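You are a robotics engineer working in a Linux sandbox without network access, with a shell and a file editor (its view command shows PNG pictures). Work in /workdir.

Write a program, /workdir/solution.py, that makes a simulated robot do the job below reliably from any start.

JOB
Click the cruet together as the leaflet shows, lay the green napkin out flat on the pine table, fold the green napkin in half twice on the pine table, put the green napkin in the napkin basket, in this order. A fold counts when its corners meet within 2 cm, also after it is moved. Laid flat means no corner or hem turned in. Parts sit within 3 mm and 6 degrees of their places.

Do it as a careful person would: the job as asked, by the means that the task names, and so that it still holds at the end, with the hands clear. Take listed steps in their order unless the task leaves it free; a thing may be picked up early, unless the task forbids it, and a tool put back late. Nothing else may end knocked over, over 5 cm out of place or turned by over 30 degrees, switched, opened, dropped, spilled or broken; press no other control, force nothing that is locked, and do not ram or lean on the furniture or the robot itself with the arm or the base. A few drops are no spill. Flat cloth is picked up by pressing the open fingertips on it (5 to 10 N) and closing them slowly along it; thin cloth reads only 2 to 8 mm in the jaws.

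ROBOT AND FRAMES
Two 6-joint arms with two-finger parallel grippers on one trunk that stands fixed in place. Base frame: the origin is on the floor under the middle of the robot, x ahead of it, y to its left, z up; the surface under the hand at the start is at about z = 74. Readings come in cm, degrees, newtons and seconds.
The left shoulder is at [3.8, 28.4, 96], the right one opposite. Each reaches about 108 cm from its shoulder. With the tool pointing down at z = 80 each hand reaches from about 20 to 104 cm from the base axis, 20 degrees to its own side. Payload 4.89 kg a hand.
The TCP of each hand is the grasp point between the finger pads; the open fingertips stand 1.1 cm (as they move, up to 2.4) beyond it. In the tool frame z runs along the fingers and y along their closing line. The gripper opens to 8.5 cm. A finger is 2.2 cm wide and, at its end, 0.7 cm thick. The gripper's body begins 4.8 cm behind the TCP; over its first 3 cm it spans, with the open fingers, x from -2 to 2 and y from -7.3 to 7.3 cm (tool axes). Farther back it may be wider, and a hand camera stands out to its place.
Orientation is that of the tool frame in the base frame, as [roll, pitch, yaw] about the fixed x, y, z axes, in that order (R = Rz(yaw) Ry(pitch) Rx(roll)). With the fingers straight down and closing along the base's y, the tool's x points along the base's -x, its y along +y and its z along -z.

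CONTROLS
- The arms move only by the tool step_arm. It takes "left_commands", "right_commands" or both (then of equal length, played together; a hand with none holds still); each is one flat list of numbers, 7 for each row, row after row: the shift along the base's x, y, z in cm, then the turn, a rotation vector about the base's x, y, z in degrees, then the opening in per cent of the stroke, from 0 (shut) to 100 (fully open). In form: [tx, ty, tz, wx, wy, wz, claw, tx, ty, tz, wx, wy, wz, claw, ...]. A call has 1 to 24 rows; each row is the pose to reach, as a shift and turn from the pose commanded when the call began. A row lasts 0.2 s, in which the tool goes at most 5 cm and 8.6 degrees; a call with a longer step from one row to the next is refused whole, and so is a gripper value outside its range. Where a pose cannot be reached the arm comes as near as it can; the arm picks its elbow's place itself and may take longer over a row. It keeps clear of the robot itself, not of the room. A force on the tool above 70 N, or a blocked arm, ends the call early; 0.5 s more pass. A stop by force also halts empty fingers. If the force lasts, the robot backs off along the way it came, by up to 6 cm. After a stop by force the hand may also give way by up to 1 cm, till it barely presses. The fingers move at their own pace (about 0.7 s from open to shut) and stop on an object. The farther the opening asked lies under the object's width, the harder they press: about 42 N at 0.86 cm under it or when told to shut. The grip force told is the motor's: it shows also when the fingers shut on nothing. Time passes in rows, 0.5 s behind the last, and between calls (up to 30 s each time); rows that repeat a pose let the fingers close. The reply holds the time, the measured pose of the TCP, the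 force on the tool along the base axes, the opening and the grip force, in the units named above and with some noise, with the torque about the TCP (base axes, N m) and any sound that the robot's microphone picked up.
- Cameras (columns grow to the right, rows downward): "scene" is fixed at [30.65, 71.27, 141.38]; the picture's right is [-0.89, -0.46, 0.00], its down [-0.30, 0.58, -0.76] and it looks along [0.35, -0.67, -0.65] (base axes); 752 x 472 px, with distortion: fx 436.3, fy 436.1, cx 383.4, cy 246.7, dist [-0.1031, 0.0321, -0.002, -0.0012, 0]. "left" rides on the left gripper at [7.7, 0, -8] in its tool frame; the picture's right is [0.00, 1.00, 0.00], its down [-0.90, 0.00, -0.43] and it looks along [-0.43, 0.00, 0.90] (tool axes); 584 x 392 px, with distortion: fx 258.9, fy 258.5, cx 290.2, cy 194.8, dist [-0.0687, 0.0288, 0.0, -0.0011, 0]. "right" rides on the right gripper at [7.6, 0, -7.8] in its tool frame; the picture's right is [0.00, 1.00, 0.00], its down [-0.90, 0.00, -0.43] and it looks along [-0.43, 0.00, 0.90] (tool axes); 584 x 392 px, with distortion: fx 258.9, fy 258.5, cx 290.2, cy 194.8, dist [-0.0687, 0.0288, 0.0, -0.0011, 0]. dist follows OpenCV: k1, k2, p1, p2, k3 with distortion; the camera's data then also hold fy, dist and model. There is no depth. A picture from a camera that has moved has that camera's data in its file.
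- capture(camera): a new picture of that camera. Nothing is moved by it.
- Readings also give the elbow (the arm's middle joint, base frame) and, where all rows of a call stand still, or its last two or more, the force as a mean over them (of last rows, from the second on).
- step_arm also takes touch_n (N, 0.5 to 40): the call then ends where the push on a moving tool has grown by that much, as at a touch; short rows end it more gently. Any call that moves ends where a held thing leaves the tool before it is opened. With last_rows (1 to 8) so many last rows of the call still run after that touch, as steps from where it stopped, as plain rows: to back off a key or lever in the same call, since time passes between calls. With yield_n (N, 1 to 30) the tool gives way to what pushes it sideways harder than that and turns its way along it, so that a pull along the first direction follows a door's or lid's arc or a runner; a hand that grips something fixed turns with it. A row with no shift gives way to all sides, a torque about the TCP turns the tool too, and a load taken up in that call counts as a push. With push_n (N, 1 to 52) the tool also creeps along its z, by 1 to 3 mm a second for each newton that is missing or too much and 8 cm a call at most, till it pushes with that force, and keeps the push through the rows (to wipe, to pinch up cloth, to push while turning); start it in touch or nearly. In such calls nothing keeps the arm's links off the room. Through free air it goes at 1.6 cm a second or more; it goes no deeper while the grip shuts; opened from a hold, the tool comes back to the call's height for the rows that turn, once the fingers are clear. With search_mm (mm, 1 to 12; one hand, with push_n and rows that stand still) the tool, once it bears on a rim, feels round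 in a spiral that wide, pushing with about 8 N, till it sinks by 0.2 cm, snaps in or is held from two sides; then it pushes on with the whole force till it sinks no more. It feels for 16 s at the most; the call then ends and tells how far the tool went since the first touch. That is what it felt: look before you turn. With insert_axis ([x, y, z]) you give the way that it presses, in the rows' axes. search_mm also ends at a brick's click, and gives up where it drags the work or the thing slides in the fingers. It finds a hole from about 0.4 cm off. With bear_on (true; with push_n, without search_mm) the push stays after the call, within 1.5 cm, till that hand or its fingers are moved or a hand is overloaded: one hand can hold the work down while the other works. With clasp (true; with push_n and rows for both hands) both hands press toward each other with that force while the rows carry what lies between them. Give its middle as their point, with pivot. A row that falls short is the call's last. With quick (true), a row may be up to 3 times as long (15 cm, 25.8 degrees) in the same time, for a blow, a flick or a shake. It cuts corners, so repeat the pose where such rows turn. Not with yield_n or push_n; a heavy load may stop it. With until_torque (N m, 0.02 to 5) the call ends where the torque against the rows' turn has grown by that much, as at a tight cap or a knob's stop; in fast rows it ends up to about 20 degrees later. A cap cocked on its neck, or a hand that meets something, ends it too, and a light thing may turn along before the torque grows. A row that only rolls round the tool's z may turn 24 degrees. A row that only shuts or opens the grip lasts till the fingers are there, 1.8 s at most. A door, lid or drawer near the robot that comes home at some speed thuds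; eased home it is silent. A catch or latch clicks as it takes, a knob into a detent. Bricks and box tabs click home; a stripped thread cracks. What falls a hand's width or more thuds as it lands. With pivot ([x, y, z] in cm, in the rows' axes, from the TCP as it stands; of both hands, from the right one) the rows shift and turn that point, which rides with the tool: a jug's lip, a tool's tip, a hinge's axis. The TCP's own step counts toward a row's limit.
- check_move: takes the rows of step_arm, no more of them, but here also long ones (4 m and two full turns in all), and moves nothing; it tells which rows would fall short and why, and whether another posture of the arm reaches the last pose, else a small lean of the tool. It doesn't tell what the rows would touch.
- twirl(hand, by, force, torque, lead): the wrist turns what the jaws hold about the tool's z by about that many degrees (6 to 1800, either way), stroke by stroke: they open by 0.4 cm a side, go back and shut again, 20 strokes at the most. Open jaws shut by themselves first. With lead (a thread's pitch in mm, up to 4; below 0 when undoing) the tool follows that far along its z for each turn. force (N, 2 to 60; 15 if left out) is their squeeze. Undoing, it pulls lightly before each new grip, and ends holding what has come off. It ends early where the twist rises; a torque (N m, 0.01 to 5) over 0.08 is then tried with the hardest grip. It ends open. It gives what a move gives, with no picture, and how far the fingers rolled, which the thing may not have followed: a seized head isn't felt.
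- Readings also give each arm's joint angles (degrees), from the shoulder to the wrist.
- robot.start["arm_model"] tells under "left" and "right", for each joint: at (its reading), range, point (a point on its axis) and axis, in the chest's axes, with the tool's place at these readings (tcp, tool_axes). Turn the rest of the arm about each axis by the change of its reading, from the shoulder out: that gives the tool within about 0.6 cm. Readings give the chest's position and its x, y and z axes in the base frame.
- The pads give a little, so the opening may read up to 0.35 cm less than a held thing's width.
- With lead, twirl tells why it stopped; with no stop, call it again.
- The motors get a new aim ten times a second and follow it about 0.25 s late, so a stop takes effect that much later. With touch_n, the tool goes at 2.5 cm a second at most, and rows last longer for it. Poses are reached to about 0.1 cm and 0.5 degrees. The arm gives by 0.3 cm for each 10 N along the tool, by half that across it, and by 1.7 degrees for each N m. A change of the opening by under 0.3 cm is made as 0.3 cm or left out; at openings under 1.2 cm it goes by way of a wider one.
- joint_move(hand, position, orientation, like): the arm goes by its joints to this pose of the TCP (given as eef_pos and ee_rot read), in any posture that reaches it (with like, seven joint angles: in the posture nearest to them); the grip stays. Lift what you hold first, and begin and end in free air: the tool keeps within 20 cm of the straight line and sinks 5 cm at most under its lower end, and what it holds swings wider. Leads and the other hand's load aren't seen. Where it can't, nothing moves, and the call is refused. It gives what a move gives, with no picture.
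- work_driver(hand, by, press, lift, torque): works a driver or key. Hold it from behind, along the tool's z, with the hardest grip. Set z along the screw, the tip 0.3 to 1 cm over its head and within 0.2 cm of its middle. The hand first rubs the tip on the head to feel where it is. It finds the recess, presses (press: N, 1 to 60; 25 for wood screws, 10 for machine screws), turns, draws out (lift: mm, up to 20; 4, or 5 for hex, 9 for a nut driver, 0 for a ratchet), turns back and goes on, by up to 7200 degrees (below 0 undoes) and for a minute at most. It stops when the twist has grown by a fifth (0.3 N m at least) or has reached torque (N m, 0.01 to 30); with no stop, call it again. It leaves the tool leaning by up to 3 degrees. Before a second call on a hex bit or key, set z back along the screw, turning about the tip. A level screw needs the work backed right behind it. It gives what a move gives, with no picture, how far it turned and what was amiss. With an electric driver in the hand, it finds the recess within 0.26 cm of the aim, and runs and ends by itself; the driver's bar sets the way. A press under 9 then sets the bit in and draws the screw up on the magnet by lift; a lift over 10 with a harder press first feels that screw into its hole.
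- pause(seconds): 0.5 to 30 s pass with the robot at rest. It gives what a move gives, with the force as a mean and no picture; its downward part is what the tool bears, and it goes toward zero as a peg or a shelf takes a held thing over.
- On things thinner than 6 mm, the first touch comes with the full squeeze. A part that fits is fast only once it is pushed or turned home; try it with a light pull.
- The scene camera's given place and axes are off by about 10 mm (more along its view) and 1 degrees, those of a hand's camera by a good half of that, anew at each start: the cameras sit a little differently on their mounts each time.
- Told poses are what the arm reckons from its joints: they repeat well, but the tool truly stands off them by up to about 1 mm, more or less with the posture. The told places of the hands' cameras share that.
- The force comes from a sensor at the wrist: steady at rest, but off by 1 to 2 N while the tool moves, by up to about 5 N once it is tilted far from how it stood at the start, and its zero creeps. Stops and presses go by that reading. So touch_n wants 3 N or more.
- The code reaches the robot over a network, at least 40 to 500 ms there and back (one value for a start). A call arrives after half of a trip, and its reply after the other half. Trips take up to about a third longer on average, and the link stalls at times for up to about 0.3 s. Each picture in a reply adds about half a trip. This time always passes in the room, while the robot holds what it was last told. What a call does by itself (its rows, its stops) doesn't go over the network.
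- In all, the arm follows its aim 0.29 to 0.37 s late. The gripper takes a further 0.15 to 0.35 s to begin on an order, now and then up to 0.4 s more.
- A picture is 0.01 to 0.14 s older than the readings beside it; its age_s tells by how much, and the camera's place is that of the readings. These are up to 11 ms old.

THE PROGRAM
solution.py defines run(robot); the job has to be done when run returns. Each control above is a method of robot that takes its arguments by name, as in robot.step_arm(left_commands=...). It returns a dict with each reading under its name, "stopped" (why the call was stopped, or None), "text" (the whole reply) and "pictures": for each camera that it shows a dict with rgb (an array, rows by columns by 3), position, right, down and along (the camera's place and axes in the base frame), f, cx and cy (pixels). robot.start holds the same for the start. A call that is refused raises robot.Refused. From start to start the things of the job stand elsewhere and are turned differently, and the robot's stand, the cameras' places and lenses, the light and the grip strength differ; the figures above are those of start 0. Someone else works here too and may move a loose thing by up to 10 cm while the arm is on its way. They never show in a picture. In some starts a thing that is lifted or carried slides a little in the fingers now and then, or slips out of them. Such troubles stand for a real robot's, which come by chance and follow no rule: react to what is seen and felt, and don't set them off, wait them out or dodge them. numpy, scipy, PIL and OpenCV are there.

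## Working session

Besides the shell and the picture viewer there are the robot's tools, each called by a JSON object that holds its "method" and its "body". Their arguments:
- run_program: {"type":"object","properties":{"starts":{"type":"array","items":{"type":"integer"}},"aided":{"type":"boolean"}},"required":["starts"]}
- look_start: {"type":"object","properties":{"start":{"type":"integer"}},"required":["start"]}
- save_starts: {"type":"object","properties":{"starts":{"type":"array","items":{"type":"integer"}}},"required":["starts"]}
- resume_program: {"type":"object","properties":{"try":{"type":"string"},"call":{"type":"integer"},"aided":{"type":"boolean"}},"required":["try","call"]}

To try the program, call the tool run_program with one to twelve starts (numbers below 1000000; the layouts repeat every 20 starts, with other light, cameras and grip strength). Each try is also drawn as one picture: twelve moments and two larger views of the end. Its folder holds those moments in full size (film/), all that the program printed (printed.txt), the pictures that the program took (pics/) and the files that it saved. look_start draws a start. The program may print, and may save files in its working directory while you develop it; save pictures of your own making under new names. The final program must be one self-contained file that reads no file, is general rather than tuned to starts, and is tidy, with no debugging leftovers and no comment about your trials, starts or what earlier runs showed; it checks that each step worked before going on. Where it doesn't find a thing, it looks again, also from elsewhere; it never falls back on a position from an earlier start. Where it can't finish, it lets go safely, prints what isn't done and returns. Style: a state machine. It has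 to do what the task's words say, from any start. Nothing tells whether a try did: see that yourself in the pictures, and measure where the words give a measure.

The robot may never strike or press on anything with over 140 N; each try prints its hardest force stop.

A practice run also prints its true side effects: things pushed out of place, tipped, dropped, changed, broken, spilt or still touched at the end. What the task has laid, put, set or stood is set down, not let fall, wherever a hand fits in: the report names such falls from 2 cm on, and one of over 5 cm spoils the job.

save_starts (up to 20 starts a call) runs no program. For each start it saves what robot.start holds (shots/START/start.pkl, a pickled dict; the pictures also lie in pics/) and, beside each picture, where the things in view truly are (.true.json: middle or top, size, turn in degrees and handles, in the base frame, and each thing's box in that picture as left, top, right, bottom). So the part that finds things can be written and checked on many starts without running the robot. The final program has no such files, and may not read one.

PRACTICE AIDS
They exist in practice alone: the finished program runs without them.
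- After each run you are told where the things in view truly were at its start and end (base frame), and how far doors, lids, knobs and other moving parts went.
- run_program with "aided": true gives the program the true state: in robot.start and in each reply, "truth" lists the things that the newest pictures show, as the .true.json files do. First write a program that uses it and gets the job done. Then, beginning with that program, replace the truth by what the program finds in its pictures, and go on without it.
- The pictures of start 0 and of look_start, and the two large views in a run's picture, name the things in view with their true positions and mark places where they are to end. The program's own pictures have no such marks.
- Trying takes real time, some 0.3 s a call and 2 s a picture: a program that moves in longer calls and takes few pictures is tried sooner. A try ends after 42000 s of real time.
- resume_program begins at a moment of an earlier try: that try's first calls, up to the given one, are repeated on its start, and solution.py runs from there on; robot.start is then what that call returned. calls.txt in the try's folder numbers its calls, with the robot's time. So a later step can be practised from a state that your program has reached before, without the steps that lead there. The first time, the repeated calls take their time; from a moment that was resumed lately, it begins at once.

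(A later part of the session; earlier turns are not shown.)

```bash
cd /workdir && cat src/60_cloth.py
```

```text
# ---------------------------------------------------------------- hands on cloth

# still: the way from the point to the finger that stays where it is while the other one closes, or zero.
Pinch = namedtuple('Pinch', 'point yaw span still', defaults=(4.6, np.zeros(2)))
AHEAD = np.array([1.0, 0.0])
LEFT = np.array([0.0, 1.0])
TILT = 35  # of the fingers at the table's edge


def tips_offset(rot, opening):
    """From the TCP to the middle of the fingertips, at the height of their lowest edge."""
    return tip(opening) * rot[:, 2] - 1.1 * abs(rot[2, 0]) * UP


def reaching(hand, point, yaw, lean=(0.0, 0.0), opening=None, level=False):
    """The pose with the fingertips at a point, leaning away from the shoulder as far as the arm needs.
    With level, it leans for that only so that both fingertips stay equally high."""
    outward = unit(point[:2] - [6.0, 42.0 * SIDE[hand]])
    if level:
        outward = heading(yaw) * np.sign(heading(yaw) @ outward)
    for extra in range(0, 41, 2):
        rot = down(yaw, lean=lean + extra * outward)
        pose = Pose(point - tips_offset(rot, opening or 0.0), rot, opening)
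        if reach_margin(hand, pose.pos, rot) > 1.5:
            break
    return pose


def lean_apart(hand, line, yaw):
    """Hands that are close together lean apart, and to their own sides where one stands behind the other."""
    needed = 12.8 + 0.8 * abs(across(heading(yaw)) @ unit(line))
    behind = np.clip((abs(unit(line)[0]) - 0.8) / 0.15, 0, 1) * np.clip((27 - norm(line)) / 4, 0, 1)
    return -SIDE[hand] * (np.array([0, 12 * behind]) + 4.5 * max(needed - norm(line), 0) * unit(line))


def pinch_poses(pinches, height, span=None, shift=0.0, tilt=0.0):
    """The poses with the fingertips at that height; tilt is a lean along the closing line."""
    line = sum(SIDE[h] * p.point for h, p in pinches.items()) * (len(pinches) == 2)
    leans = {h: heading(p.yaw) * (heading(p.yaw) @ lean_apart(h, line, p.yaw)) + tilt for h, p in pinches.items()}
    return {h: reaching(h, at(p.point + shift, height), p.yaw, leans[h], p.span if span is None else span, level=True)
            for h, p in pinches.items()}


def through(*stages):
    """Paths for the hands from stages that give a pose for each."""
    return {h: [stage[h] for stage in stages] for h in stages[0]}


class Hands:
    """Pinches cloth with one hand or both, and carries it by the line between them."""

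    def __init__(self, rig):
        self.rig = rig
        self.pinches = {}

    def holding(self, least=0.025):
        return [h for h in HANDS if least < self.rig.width(h) < 1.9 and self.rig.grip(h) > 3.5]

    def tips(self, hand):
        pos, rot, opening = self.rig.aim[hand]
        return pos + tips_offset(rot, opening)

    def come_over(self, pinches, height=TABLE + 5):
        """Bring the fingertips over their points, the hands closing in from both sides. Returns whether they got there."""
        rig, middle = self.rig, np.mean([p.point for p in pinches.values()], 0)
        rig.park(*(h for h in HANDS if h not in pinches))
        apart = {h: p._replace(point=p.point + 7 * unit(p.point - middle)) for h, p in pinches.items()}
        high = {h: within_reach(h, pose) for h, pose in pinch_poses(apart, TABLE + 12).items()}
        return not (rig.travel(high, above=TABLE + 14, hold=0)
                    or rig.move(through(pinch_poses(pinches, height)), speed=14, hold=1))

    def take(self, pinches, force=7, floor=TABLE):
        """Press the open fingertips on the cloth and close them along it. Returns whether all hands hold it."""
        rig, self.pinches, todo = self.rig, dict(pinches), list(pinches)
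        for _ in range(3):
            poses = pinch_poses(self.pinches, floor + 0.8)
            rig.move({h: [poses[h]] for h in todo}, speed=2.5, touch_n=8)
            if max(self.tips(h)[2] for h in todo) > floor + 2.6:
                break
            rig.move({h: [Pose()] for h in todo}, hold=2, push_n=force)
            rig.move({h: [Pose(rig.aim[h].pos + at(p.still * (p.span - 0.55) / 2, 0), None, 0.55)]
                      for h, p in self.pinches.items() if h in todo}, jaw_speed=3.0, push_n=force)
            log('STAGE1', {h: (rig.width(h), rig.grip(h)) for h in todo})  # DEV
            self.clamp(todo, 0.8)
            todo = [h for h in todo if h not in self.holding(0.11)]
            if not todo:
                self.find_line()
                return True
            for h in todo:
                p = self.pinches[h]
                self.pinches[h] = p._replace(point=p.point + 0.55 * p.still, span=min(p.span + 1.1, 7.5))
            rig.move({h: [Pose(opening=self.pinches[h].span), pose] for h, pose in pinch_poses(self.pinches, floor + 3).items()
                      if h in todo}, speed=6, hold=2)
        self.let_go(list(pinches))
        return False

    def clamp(self, hands, lift):
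        """Shut the nearly closed fingers and ease off the table. Where the grip stays weak, close anew:
        only a first touch on something thin comes with the full squeeze."""
        rig = self.rig
        rig.move({h: [Pose(opening=0.0)] for h in hands})
        rig.move({h: [Pose(rig.pos(h) + lift * UP)] for h in hands}, speed=5, hold=2)
        weak = [h for h in hands if rig.width(h) > 0.1 and rig.grip(h) < 7]
        for opening in (1.4, 0.55, 0.0) if weak else ():
            rig.shift(weak, 0.05 * UP, opening, hold=3)
        log('PINCH', {h: rig.width(h) for h in hands}, [rig.grip(h) for h in hands], 'REGRIP' * len(weak))  # DEV

    def take_overhang(self, pinches, overhang, thickness):
        """Take all layers by their faces where they stand out over the table's edge: the lower finger comes
        up under them and the upper one closes on it. Returns whether both hands hold cloth."""
        def stage(ahead, height, span=WIDE):
            middle = np.array([ahead, TABLE + height]) + span / 2 * heading(TILT)
            return pinch_poses(pinches, middle[1], span, middle[0] * AHEAD, TILT * AHEAD)

        rig, level, under = self.rig, 0.2 + thickness / 2, min(-0.4, 1.8 - overhang)
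        if (rig.travel(stage(-4.8, 5), above=TABLE + 14, hold=0)
                or rig.move(through(stage(-4.8, -2.8), stage(under, -2.8)), speed=9)):
            rig.move(through(stage(-4.8, 5)), speed=9)
            return False
        report(self, 'under')  # DEV
        rig.move(through(stage(under, -1.6), stage(-0.4, level)), speed=4)
        report(self, 'raised')  # DEV
        rig.move(through(stage(-0.4, level, 0.55)), jaw_speed=5.0, hold=2)
        self.clamp(HANDS, 0.5)
        if len(self.holding(0.05)) < 2:
            self.let_go(HANDS, 3.0, -2 * AHEAD)
            return False
        self.find_line()
        return True

    def pat(self, pinches, onward, level):
        """Stroke a flap or a crease down to that level with the closed fingertips."""
        self.rig.move(through(*(pinch_poses(pinches, TABLE + height, 0.0, share * onward)
                                for height, share in ((5, -0.6), (2.8, -0.6), (1.2, 0.3)))), speed=9)
        self.rig.move(through(pinch_poses(pinches, TABLE + level, 0.0, 0.3 * onward)), speed=2.5, hold=2)
        self.rig.move(through(pinch_poses(pinches, TABLE + 5, 0.0, 0.3 * onward)), speed=12)

    def push(self, pinches, steps):
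        """Set the closed fingertips on the table and slide each along it by its step."""
        ends = {h: p._replace(point=p.point + steps[h]) for h, p in pinches.items()}
        if self.come_over(pinches, TABLE + 1.2):
            self.rig.move(through(*(pinch_poses(places, TABLE - 0.05) for places in (pinches, ends))), speed=3, hold=1)
            report(self, 'pushed')  # DEV
            self.rise(HANDS, -0.5 * unit(steps['left']))

    def find_line(self):
        self.hands = self.holding()
        ends = np.array([self.tips(h) for h in self.hands])
        line = (ends[0] - ends[-1])[:2]
        self.centre, self.height, self.half = ends.mean(0)[:2], ends[0, 2] - TABLE, norm(line) / 2
        self.angle = wrap(bearing(line) - 90) + 90 if self.half else yaw_of(self.rig.aim[self.hands[0]].rot)
        self.turns = {h: wrap(yaw_of(self.rig.aim[h].rot) - self.angle + 90) - 90 for h in self.hands}

    def along_line(self, shift):
        """Pinches at both ends of the held line, moved by that much."""
        return {h: Pinch(self.centre + shift + SIDE[h] * self.half * heading(self.angle), self.angle + self.turns[h]) for h in HANDS}

    def lead(self, stations, lean=(0.0, 0.0), **options):
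        """Move the held line through stations: its middle, its height over the table and its bearing.
        Returns whether it got there with the cloth still in all hands."""
        paths = {h: [] for h in self.hands}
        for centre, height, angle in stations:
            count = 1 + int(abs(angle - self.angle) / 15)
            for share in np.arange(1, count + 1) / count:
                middle, level, turn = (old + share * (np.asarray(new) - old) for old, new in
                                       ((self.centre, centre), (self.height, height), (self.angle, angle)))
                arm = self.half * heading(turn)
                for h in self.hands:
                    paths[h].append(reaching(h, at(middle + SIDE[h] * arm, TABLE + level), turn + self.turns[h],
                                             lean + lean_apart(h, 2 * arm, turn + self.turns[h])))
            self.centre, self.height, self.angle = np.asarray(centre, float), height, angle
        reason = self.rig.move(paths, **options)
        return self.holding() == self.hands and (not reason or 'touch_n' in options)

    def stretch(self, length):
        """Turn the fingers to close along the held line, and draw it just taut."""
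        rig, here = self.rig, [(self.centre, self.height, self.angle)]
        self.turns = dict.fromkeys(HANDS, -90.0)
        if not self.lead(here, hold=2):
            return False
        self.half = max(length / 2, self.half)
        held = self.lead(here, speed=1.5, touch_n=2.5)
        pull = (rig.force('right') - rig.force('left'))[:2] @ heading(self.angle) / 2
        self.half = norm(self.tips('left') - self.tips('right')) / 2 - 0.1 - 0.05 * max(pull, 0)
        log('STRETCH', 2 * self.half, pull)  # DEV
        return held

    def unpinch(self):
        """Set the fingertips down, open them outward along the line and sweep what was pinched up flat."""
        rig = self.rig
        outward = {h: at(SIDE[h] * heading(self.angle), 0) for h in HANDS}
        rig.move({h: [Pose(rig.aim[h].pos + (TABLE + 0.45 - self.tips(h)[2]) * UP)] for h in HANDS}, speed=6)
        rig.move({h: [Pose()] for h in HANDS}, hold=2, push_n=6)
        spans = {h: min(self.pinches[h].span + 1.0, 7.0) for h in HANDS}
        rig.move({h: [Pose(rig.aim[h].pos + outward[h] * span / 2, None, span)] for h, span in spans.items()},
                 jaw_speed=3.0, hold=1, push_n=6)
        rig.move({h: [reaching(h, at(self.tips(h), TABLE + 0.5), yaw_of(rig.aim[h].rot), opening=span, level=True)]
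                  for h, span in spans.items()}, speed=5)
        rig.move({h: [Pose(rig.aim[h].pos + (span + 0.5) * outward[h])] for h, span in spans.items()}, speed=2.5, touch_n=14)
        self.rise(HANDS)

    def let_go(self, hands, opening=2.0, onward=(0.0, 0.0)):
        self.rig.move({h: [Pose(opening=max(opening, self.rig.aim[h].opening))] for h in hands}, hold=2)
        self.rise(hands, onward)

    def rise(self, hands, onward=(0.0, 0.0)):
        rig = self.rig
        rig.move({h: [Pose(rig.pos(h) + at(onward, 1.0)), within_reach(h, rig.aim[h]._replace(pos=rig.pos(h) + at(onward, 8)))]
                  for h in hands}, speed=10)
```

```bash
cd /workdir && cat src/70_napkin.py
```

```text
# ---------------------------------------------------------------- spreading and folding the napkin

FLAT = 29.3  # the napkin's side as it lies
OVERHANG = 1.7


class Napkin:
    """Works on the napkin in the lane between the basket and the tray."""

    def __init__(self, rig, edge, basket, tray):
        self.rig, self.hands = rig, Hands(rig)
        self.edge, self.basket, self.tray = edge, basket, tray
        self.chance = np.random.default_rng(0)
        NAP[:] = [self]  # DEV

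    def lane(self, depth):
        """The middle of the lane, so far from the table's edge."""
        left = min(post[0][1] for post in self.basket.posts())
        right = max(post[0][1] for post in self.tray.posts())
        return np.array([self.edge + depth, max((left + right) / 2, left - 22)])

    def room(self, pose, opening):
        return clearance(pose.pos, yaw_of(pose.rot), opening, self.basket.posts() + self.tray.posts())

    def see(self, target=None, z=TABLE + 0.2, beyond=0.0):
        """Look at the napkin with both hands, from further places where a part of it is hidden."""
        rig, views = self.rig, []
        target = self.lane(23) if target is None else target
        for shift, spread, distance in ((7, 12, 46), (-2, 20, 46), (12, 9, 48)):
            rig.travel({h: within_reach(h, camera_pose(at(target + [shift, spread * SIDE[h]], TABLE), distance, 0, 3))
                        ._replace(opening=WIDE) for h in HANDS})
            views += [rig.look(h) for h in HANDS]
            patch = green_patch(views, Sheet(target, 50, 0.4), self.edge)
            if len(patch):
                self.outline = Outline(views, patch.mean(0), self.edge, z, beyond)
                if self.outline.whole:
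                    self.basket, self.tray = (find_box(views, box, self.edge, box.centre, 12) or box
                                              for box in (self.basket, self.tray))
                    report(self)  # DEV
                    return self.outline
        raise Trouble('the napkin is not to be found')

    def see_folded(self):
        return self.see(self.track(15), TABLE + 0.4, 5.0)

    def in_lane(self):
        points = self.outline.points
        return self.basket.gap(points).min() > -0.5 and self.tray.gap(points).min() > -0.5

    # -- laying flat

    def hem_grips(self):
        """Pinches at both ends of the longest stretch of hem in view, at true corners if there are any,
        and whether the napkin is to be laid away from the robot (1) or toward it (-1)."""
        outline = self.outline
        count, step = len(outline.points), outline.STEP
        corner = outline.cornerness()
        ends = sorted({*np.flatnonzero(corner), *range(0, count, 6)})
        hem, bends = (np.cumsum(np.tile(values, 2)) for values in (outline.hemlike * step, corner))
        luck = self.chance.uniform(0, 2, count)
        choices = []
        for i, j in product(ends, ends):
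            last = i + (j - i) % count
            chord, arc = norm(outline.points[i] - outline.points[j]), (last - i) * step
            if chord > 17 and arc < 36:
                score = 0.5 * (hem[last] - hem[i]) + 0.5 * chord - 1.5 * max(arc - SIZE, 0) + luck[i] + luck[j]
                score -= max(arc - 24, 0) * (1 - min(corner[i], corner[j]))
                score += 8 * (corner[i] + corner[j]) - 12 * (bends[last - 14] - bends[i + 14])
                choices += [(score + 1.5 * sense, sense, i, j) for sense in (1, -1)]
        for score, sense, i, j in sorted(choices, reverse=True)[:300]:
            # The cloth has to trail on the side of the pinches on which it lies, or its hem doubles back.
            pinches = self.hem_pinches([outline.grip_at(j, -1), outline.grip_at(i, 1)][::sense])
            if pinches:
                log('GRIPS', score, corner[i], corner[j], [(p.point - self.lane(0)).round(1).tolist() + [round(p.yaw)] for p in pinches.values()])  # DEV
                return pinches, sense
        return None

    def hem_pinches(self, grips):
        """The pinches for the left and right hand's grips (place and way along the hem), or None if they don't fit."""
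        line = grips[0][0] - grips[1][0]
        turn = wrap(bearing(line) - 90)
        twists = [wrap(bearing(-SIDE[h] * way) - bearing(line)) for h, (_, way) in zip(HANDS, grips)]
        if abs(turn) > 105 or norm(line) < 13.4 or max(np.abs(twists)) > 70:
            return None
        pinches = {h: Pinch(np.maximum(point, [self.edge + 1.4 + 2 * abs(way[0]), -np.inf]), turn + twist,
                            still=way * np.clip((norm(line) - 14.5) / 4, 0, 1))
                   for h, (point, way), twist in zip(HANDS, grips, twists)}
        poses = pinch_poses(pinches, TABLE).values()
        fits = all(self.room(pose, pose.opening) > 0.3 and -pose.rot[2, 2] > np.cos(np.radians(25)) for pose in poses)
        return pinches if fits and hand_gap(*poses) > 0.3 else None

    def stations(self, *places):
        """Stations for the held line across the lane, given by their distance from the table's edge and their height."""
        return [(self.lane(depth), height, 90) for depth, height in places]

    def lay_out(self, pinches, sense):
        """Hang the napkin from its hem and draw it over the table's edge or along the table, which smooths it."""
        hands = self.hands
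        log('LAY', 0, 'B' if sense > 0 else 'E', (3.3, 4.6), 1)  # DEV
        if not (hands.come_over(pinches) and hands.take(pinches)):
            return
        if sense > 0:
            hang, draw = ((-3, 33), (-3, 15)), ((22, 15), (29, 4), (35, 1))
        else:
            hang, draw = ((41, 33), (42, 30)), ((40, 25), (27, 11), (14, 3), (3.5, 1))
        rise = [(hands.centre, 4, hands.angle), ((hands.centre + self.lane(18)) / 2, 24, hands.angle), (self.lane(18), 33, 90)]
        if (hands.lead(rise, speed=18) and hands.stretch(SIZE - 3)
                and hands.lead(self.stations(*hang), speed=16, hold=2) and hands.lead(self.stations(*draw), speed=12)):
            report(self, 'held')  # DEV
            hands.unpinch()
        else:
            self.trail()

    def trail(self):
        """Lay down in the lane whatever the hands still hold."""
        rig, hands = self.rig, self.hands
        held = hands.holding()
        log('TRAIL', held)  # DEV
        free = [h for h in hands.hands if h not in held]
        if free:
            rig.move({h: [Pose(rig.pos(h) + [0, 5 * SIDE[h], 5], None, 3.0)] for h in free})
            rig.park(*free)
        if held:
            hands.find_line()
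            angle = 90 if hands.half else hands.angle
            hands.lead([(hands.centre, max(hands.height, 30), hands.angle), (self.lane(11), 32, angle)], speed=18)
            if hands.holding():
                hands.lead([(self.lane(12), 24, angle), (self.lane(30), 3, angle), (self.lane(35), 1, angle)], speed=14)
            hands.let_go(held, 3.0)

    def shake_out(self):
        """Lift the napkin by its top layer so that its folds fall open, and lay it in the lane."""
        outline = self.outline
        places = outline.sheet.xy[::6, ::6][outline.depth[::6, ::6] > min(3, 0.7 * outline.depth.max())]
        places = places[(np.abs(self.basket.gap(places)) > 5) & (np.abs(self.tray.gap(places)) > 3.5)
                        & (places[:, 0] > self.edge + 2)]
        if not len(places):
            raise Trouble('the napkin lies where no hand can pinch it')
        point = places[self.chance.integers(len(places))]
        floor = TABLE + 0.5 * (self.basket.gap(point) < 0 or self.tray.gap(point) < 0)
        pinches = {self.nearer_hand(point): Pinch(point, 0.0)}
        if self.hands.come_over(pinches, floor + 5) and self.hands.take(pinches, 6, floor):
            self.trail()

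    def nearer_hand(self, point):
        return 'left' if point[1] > 0 else 'right'

    def smooth(self, corner):
        """Hold the napkin down in its middle and stroke it from there out over one of its corners."""
        rig, hands, square = self.rig, self.hands, self.outline.fit((SIZE, SIZE))
        way = unit(square[corner] - square.mean(0))
        stroker, holder = HANDS if way[1] > 0 else HANDS[::-1]
        places = {stroker: square[corner] - 8 * way, holder: square.mean(0) - 3 * way}
        tips = {h: Pinch(place, 0.0, 0.0) for h, place in places.items()}
        end = reaching(stroker, at(square[corner] + way, TABLE + 0.45), 0.0, level=True)
        if self.room(end, 0.0) < 0.3 or not hands.come_over(tips):
            return
        rig.move(through(pinch_poses(tips, TABLE + 0.9)), speed=5, hold=1)
        rig.go(holder, hold=5, push_n=8)
        rig.shift(stroker, -0.45 * UP, speed=2.5, touch_n=8)
        rig.move({stroker: [end]}, speed=2.5, touch_n=10)
        hands.rise(HANDS)

    # -- folding

    def centred(self, pinches, way):
        """The pinches, each set by its own hand's camera halfway between the napkin's hems along `way`;
        None if the napkin is no longer there."""
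        middle, along, better = np.mean([p.point for p in pinches.values()], 0), np.arange(-20, 20, 0.05), {}
        for h, p in pinches.items():
            outline = Outline([self.rig.look(h)], p.point, self.edge)
            starts = p.point + np.arange(0.5, 3.6, 0.25)[:, None] * unit(middle - p.point)
            covered = outline.sheet.read(outline.mask, starts[:, None] + along[:, None] * way) > 0.5
            near, far = np.median(along[covered.argmax(1)]), np.median(along[::-1][covered[:, ::-1].argmax(1)])
            log('SIGHT', h, near, far, far - near, (near + far) / 2, p.point + (near + far) / 2 * way - self.lane(0))  # DEV
            if abs(far - near - FLAT) > 2.5 or abs(near + far) > 4:
                return None
            better[h] = p._replace(point=p.point + (near + far) / 2 * way)
        return better

    def track(self, depth):
        """Where in the lane both hands can work at the table's edge: as nearly straight ahead as the basket allows."""
        return np.array([self.edge + depth, min(self.lane(0)[1] + 11.5, -1.0)])

    def fold_once(self):
        """Lift the napkin by its middle line and lay the hanging halves down together, the crease to the left."""
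        hands, corners = self.hands, self.outline.fit()
        middles = sorted((self.outline.nearest((corners[k] + corners[k - 1]) / 2) for k in range(4)), key=lambda p: -p[1])
        ends = middles[0], middles[-1]
        line = unit(ends[0] - ends[1])
        pinches = {h: Pinch(end - 1.5 * SIDE[h] * line, bearing(line) - 180, 5.2) for h, end in zip(HANDS, ends)}
        pinches = hands.come_over(pinches, TABLE + 9) and self.centred(pinches, across(line))
        if not (pinches and hands.take(pinches)):
            return
        report(self, 'gathered')  # DEV
        stations = [(self.track(FLAT / 2 - OVERHANG) + aside * LEFT, height, 180)
                    for aside, height in ((-18, 17), (-18, 14), (-1, 1.5), (5, 1))]
        if not (hands.lead([(hands.centre, 17, hands.angle), stations[0]], speed=12, hold=2) and hands.lead(stations[1:], speed=10)):
            return self.trail()
        report(self, 'laid')  # DEV
        hands.let_go(HANDS, onward=2 * LEFT)
        report(self, 'released')  # DEV

    def end_pinches(self, right, left, shift=0.0):
        """Pinches that close along the lane, just inside the corners of one end of the folded napkin."""
        return {h: Pinch(corner + 1.4 * unit(other - corner) + shift * AHEAD, -90.0 * SIDE[h], 0.0)
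                for h, corner, other in zip(HANDS, (left, right), (right, left))}

    def overhang(self):
        """How far the two near corners of the folded napkin stand out over the table's edge."""
        return self.edge - self.outline.fit()[[0, 3], 0]

    def push_to_edge(self):
        near_right, right, left, near_left = self.outline.fit()
        pinches = self.end_pinches(right, left, 2.0)
        self.hands.push(pinches, {h: (self.edge - OVERHANG - 1.5 - near[0]) * AHEAD for h, near in zip(HANDS, (near_left, near_right))})

    def take_end(self, thickness):
        right, _, _, left = self.outline.fit()
        pinches = self.end_pinches(np.array([self.edge, right[1]]), np.array([self.edge, left[1]]))
        return self.hands.take_overhang(pinches, self.overhang().max(), thickness)

    def lying_end(self):
        """The middle of the strip's end that lies on the table while the other one is held up."""
        points = Outline([self.rig.look(h) for h in HANDS], self.track(8), self.edge, TABLE + 0.3, 3.0).points
        end = points[points[:, 0] < points[:, 0].min() + 5]
        middle = (end[:, 1].min() + end[:, 1].max()) / 2
        return np.array([np.median(end[np.abs(end[:, 1] - middle) < 5, 0]), middle])

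    def fold_again(self):
        """Lift the strip by its near end, draw it back on to the table and swing that end over on to the other one."""
        hands = self.hands
        if not self.take_end(0.4):
            return
        report(self, 'gathered')  # DEV
        drawn, radius = FLAT - 3.8, FLAT / 2 - 2.9

        def stations(*places):
            return [(self.track(depth), height, 90) for depth, height in places]

        rise = [(drawn + 0.5 - radius, 0.8) + radius * heading(angle) for angle in (30, 60, 90)]
        if not (hands.lead(stations((3, 8), (8, 24), (3, 31), (-3, 31), (-3, 16)), speed=18, hold=1)
                and hands.lead(stations((15, 14), (drawn - 4, 5), (drawn, 3), *rise), speed=12, hold=1)):
            return self.trail()
        report(self, 'top')  # DEV

        # Where the strip lies askew, it is held askew: the hands have to turn twice as far.
        end = self.lying_end()
        way, flap = unit(self.track(drawn) - end), np.clip(FLAT - 1.9 - norm(self.track(drawn) - end), 1.5, 3.8)
        log('END', end - self.lane(0), flap, bearing(way))  # DEV
        fall = [(end + (FLAT / 2 - (FLAT / 2 - flap) * np.sin(np.radians(angle))) * way,
                 max(0.8 + radius * np.cos(np.radians(angle)), 1.6), 90 + bearing(way) * (1 + angle / 90))
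                for angle in (15, 40, 65, 90)]
        if not hands.lead(fall, -TILT * across(heading(fall[-1][2])), speed=8):
            return self.trail()
        report(self, 'laid')  # DEV
        hem = hands.along_line((1.0 - flap) * way)
        hands.let_go(HANDS, 2.0, -way)
        report(self, 'released')  # DEV
        hands.pat(hem, -way, 0.5)

    def stow(self):
        """Take the folded napkin by its hems and draw it over the rim into the basket."""
        hands = self.hands
        if not self.take_end(0.8):
            return
        report(self, 'gathered')  # DEV
        lift = [(hands.centre + 3 * AHEAD, 8, 90), (hands.centre + 6 * AHEAD, 20, 90)]
        if not hands.lead(lift + self.basket_stations((-7, 22)), speed=14, hold=1):
            return self.trail()
        views = [self.rig.look(h) for h in HANDS]
        self.basket = find_box(views, self.basket, self.edge, self.basket.centre, 12) or self.basket
        if not (hands.lead(self.basket_stations((-13, 20), (-13, 14.5)), speed=14, hold=1)
                and hands.lead(self.basket_stations((-9, 10), (-4, 6.5), (2, 4.5), (5, 1.9)), speed=8)):
            return self.trail()
        report(self, 'laid')  # DEV
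        hands.let_go(HANDS, 2.0, 2 * heading(hands.angle - 90))

    def basket_stations(self, *places):
        """Stations for the held line across the basket, given by their distance beyond its middle and their height."""
        yaw = wrap(self.basket.yaw, 90)
        return [(self.basket.centre + depth * heading(yaw), height, yaw + 90) for depth, height in places]


def report(n, tag=None):  # DEV
    if tag and TRUTH: n.rig.note(n.rig.robot.capture(camera='scene')); log('   pic', n.rig.robot._n, 'scene')  # DEV
    if tag in VAR.get('shots', ()): [n.rig.look(h) for h in HANDS]  # DEV
    t = TRUTH.get('green napkin')  # DEV
    if t:  # DEV
        c = np.array(t['own_corners']); d = sorted(round(norm(p - q), 1) for p, q in combinations(c, 2))  # DEV
        log('NAP', tag or 'seen', (c - at(NAP[0].lane(0), TABLE)).round(1), 'top', round(t.get('top_z', 0) - 74, 1), 'open', t.get('lies_open'), 'd', d, 'lane', NAP[0].lane(0))  # DEV
    return True  # DEV
NAP = []  # DEV
VAR = dict(shots=('gathered',))  # DEV
```

```bash
cd /workdir && cat src/90_main.py
```

```text
# ---------------------------------------------------------------- the job

class Job:
    """The state machine: each state does one step, checks it and returns the next state."""

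    def __init__(self, robot):
        self.rig = Rig(robot)
        self.done = 0
        self.tries = Counter()

    def attempt(self, what, limit):
        self.tries[what] += 1
        if self.tries[what] > limit:
            raise Trouble(f'{what} failed {limit} times')

    def survey(self):
        self.attempt('finding the things', 4)
        rig, turn = self.rig, self.tries['finding the things'] - 1
        ahead, spread = ((60, 26), (68, 20), (54, 36), (72, 34))[turn]
        rig.travel({h: within_reach(h, camera_pose([ahead, spread * SIDE[h] - 12, TABLE], 46, 0, 25.5 - 5 * turn))
                    ._replace(opening=WIDE) for h in HANDS})
        self.views = {}
        for hand in HANDS:
            rig.wood[hand] = np.zeros(3)
            view = rig.look(hand)
            rig.wood[hand] = wood_tone(view)
            view.tone -= np.float32(rig.wood[hand])
            self.views[hand] = [view]
        views, sheet = [views[0] for views in self.views.values()], Sheet((65, -10), 60, 0.4)
        edge = find_table_edge(views)
        self.patch = [] if edge is None else green_patch(views, sheet, edge + 1)
        return self.calibrate if len(self.patch) * sheet.step ** 2 > 40 else self.survey

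    def calibrate(self):
        rig, target = self.rig, at(self.patch.mean(0), TABLE + 1)
        for hand, other in (HANDS, HANDS[::-1]):
            if rig.mount[hand].any():
                self.views[hand][0].remount(rig.mount[hand])
                continue
            rig.park(other)
            for yaw, pitch, distance, aside in ((0, 25, 30, 16), (60, 25, 28, -10), (60, -5, 28, 0),
                                                (0, 25, 28, -16), (-60, 25, 28, 10), (-60, -5, 28, 0)):
                self.views[hand].append(rig.view(hand, target + aside * down(yaw)[:, 1], distance, yaw, pitch))
            mount = find_mount(self.views[hand])
            if mount is None:
                return self.survey
            rig.mount[hand] = mount
        __import__('pickle').dump((rig.mount, rig.wood), open('cal.pkl', 'wb'))  # DEV
        return self.find_things

    def find_things(self):
        views = [views[0] for views in self.views.values()]
        self.edge = find_table_edge(views)
        if self.edge is None:
            return self.survey
        middle = (self.edge + 25, -10)
        self.basket, tray = (find_box(views, box, self.edge, middle, 55) for box in (BASKET, TRAY))
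        stand = find_disc(views, self.edge, middle, 55)
        if self.basket is None or tray is None or stand is None:
            return self.survey
        self.rig.park('left')
        self.cruet = Cruet(self.rig, self.edge, tray, stand)
        self.cruet.see_parts()
        return self.make_room

    def make_room(self):
        """The stand is set up beside the tray, so that the napkin can be spread without touching it."""
        if self.cruet.stand_is_aside():
            if SKIP: return self.begin_napkin  # DEV
            return self.fetch_part
        self.attempt('moving the stand', 6)
        self.cruet.carry_stand(self.patch)
        return self.make_room

    def fetch_part(self):
        cruet = self.cruet
        self.part = part = PARTS[len(cruet.seated)]
        self.attempt(f'seating the {part.name}', 6)
        if part not in cruet.places:
            cruet.see_parts(wide=self.tries[f'seating the {part.name}'] > 2)
        if part in cruet.places and cruet.pick(part):
            return self.seat_part
        cruet.places.pop(part, None)
        return self.fetch_part

    def seat_part(self):
        cruet, part = self.cruet, self.part
        if not cruet.bring(part):
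            cruet.let_go(part)
            return self.fetch_part
        self.snapped, place = cruet.seat(part)
        if part.snaps and not self.snapped:
            self.snapped = cruet.press(part, place)
        return self.check_part

    def check_part(self):
        cruet, part = self.cruet, self.part
        if not cruet.sits(part):
            return self.fetch_part
        if part.snaps and not self.snapped:
            self.attempt(f'pressing the {part.name} home', 2)
            self.snapped = cruet.press(part, cruet.sockets[part.socket])
            return self.check_part
        cruet.seated.append(part)
        if len(cruet.seated) < len(PARTS):
            return self.fetch_part
        return self.begin_napkin

    def begin_napkin(self):
        self.done = 1
        self.napkin = Napkin(self.rig, self.edge, self.basket, self.cruet.tray)
        self.areas, self.smoothed = [], 0
        self.napkin.see()
        return self.check_flat

    def check_flat(self):
        self.done, napkin = 1, self.napkin
        flaws = napkin.outline.flaws() if napkin.in_lane() else None
        if flaws is not None and SKIP and (len(self.areas) >= 5 or self.rig.reply['time'] > SKIP - 170): flaws = []  # DEV
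        if flaws is None or (flaws and self.smoothed > 2):
            return self.lay_out
        if not flaws:
            self.done = 2
            return self.fold_once
        self.smoothed += 1
        napkin.smooth(flaws[self.smoothed % len(flaws)])
        napkin.see()
        return self.check_flat

    def lay_out(self):
        self.attempt('laying the napkin flat', 20)
        napkin = self.napkin
        self.areas.append(napkin.outline.area / SIZE ** 2)
        stuck = len(self.areas) > 3 and max(self.areas[-3:]) < min(0.65, max(self.areas[:-3]) + 0.03)
        grips = napkin.hem_grips() if napkin.in_lane() and not stuck else None
        if grips is None:
            return self.shake_out
        napkin.lay_out(*grips)
        self.smoothed = 0
        napkin.see()
        return self.check_flat

    def shake_out(self):
        self.attempt('shaking the napkin out', 8)
        self.done, self.areas = 1, []
        self.napkin.shake_out()
        self.napkin.see()
        return self.check_flat

    def fold_once(self):
        self.attempt('folding the napkin', 8)
        self.napkin.fold_once()
        if not self.napkin.see_folded().is_folded(FLAT, FLAT / 2):
            self.napkin.see()
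            return self.check_flat
        self.done = 3
        return self.check_overhang

    def check_overhang(self):
        """All layers of the folded napkin can be taken only where they stand out over the table's edge."""
        napkin = self.napkin
        overhang = napkin.overhang()
        log('OVERHANG', overhang)  # DEV
        if overhang.max() > 3.5 or not napkin.outline.is_folded(FLAT if self.done == 3 else FLAT / 2, FLAT / 2):
            return self.shake_out
        if overhang.min() < 1.1:
            return self.shake_out if self.done == 3 else self.push_to_edge
        return self.fold_again if self.done == 3 else self.stow

    def push_to_edge(self):
        self.attempt('pushing the napkin to the edge', 16)
        self.napkin.push_to_edge()
        self.napkin.see_folded()
        return self.check_overhang

    def fold_again(self):
        self.attempt('folding the napkin again', 8)
        self.napkin.fold_again()
        if self.napkin.see_folded().is_folded(FLAT / 2, FLAT / 2):
            self.done = 4
        return self.check_overhang

    def stow(self):
        self.attempt('putting the napkin in the basket', 6)
        napkin = self.napkin
        napkin.stow()
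        outline = napkin.see(napkin.basket.centre + [4, -4], TABLE + 1.0)
        if napkin.basket.gap(outline.points).max() > 0:
            napkin.see_folded()
            return self.check_overhang
        if not outline.is_folded(FLAT / 2, FLAT / 2):
            return self.shake_out
        self.done = 5
        return None


STEPS = ('click the cruet together', 'lay the napkin flat', 'fold it once', 'fold it again', 'put it in the basket')


SKIP = 0  # DEV
def run(robot):
    job = Job(robot)
    state = job.survey
    try:
        while state:
            log('STATE', state.__name__)  # DEV
            if SKIP and job.rig.reply['time'] > SKIP: break  # DEV
            state = state()
    except (Trouble, robot.Refused) as trouble:
        print('Stopped:', trouble)
    job.rig.park(*HANDS)
    left = STEPS[job.done:]
    print('Not done: ' + '; '.join(left) if left else 'All done.')
```

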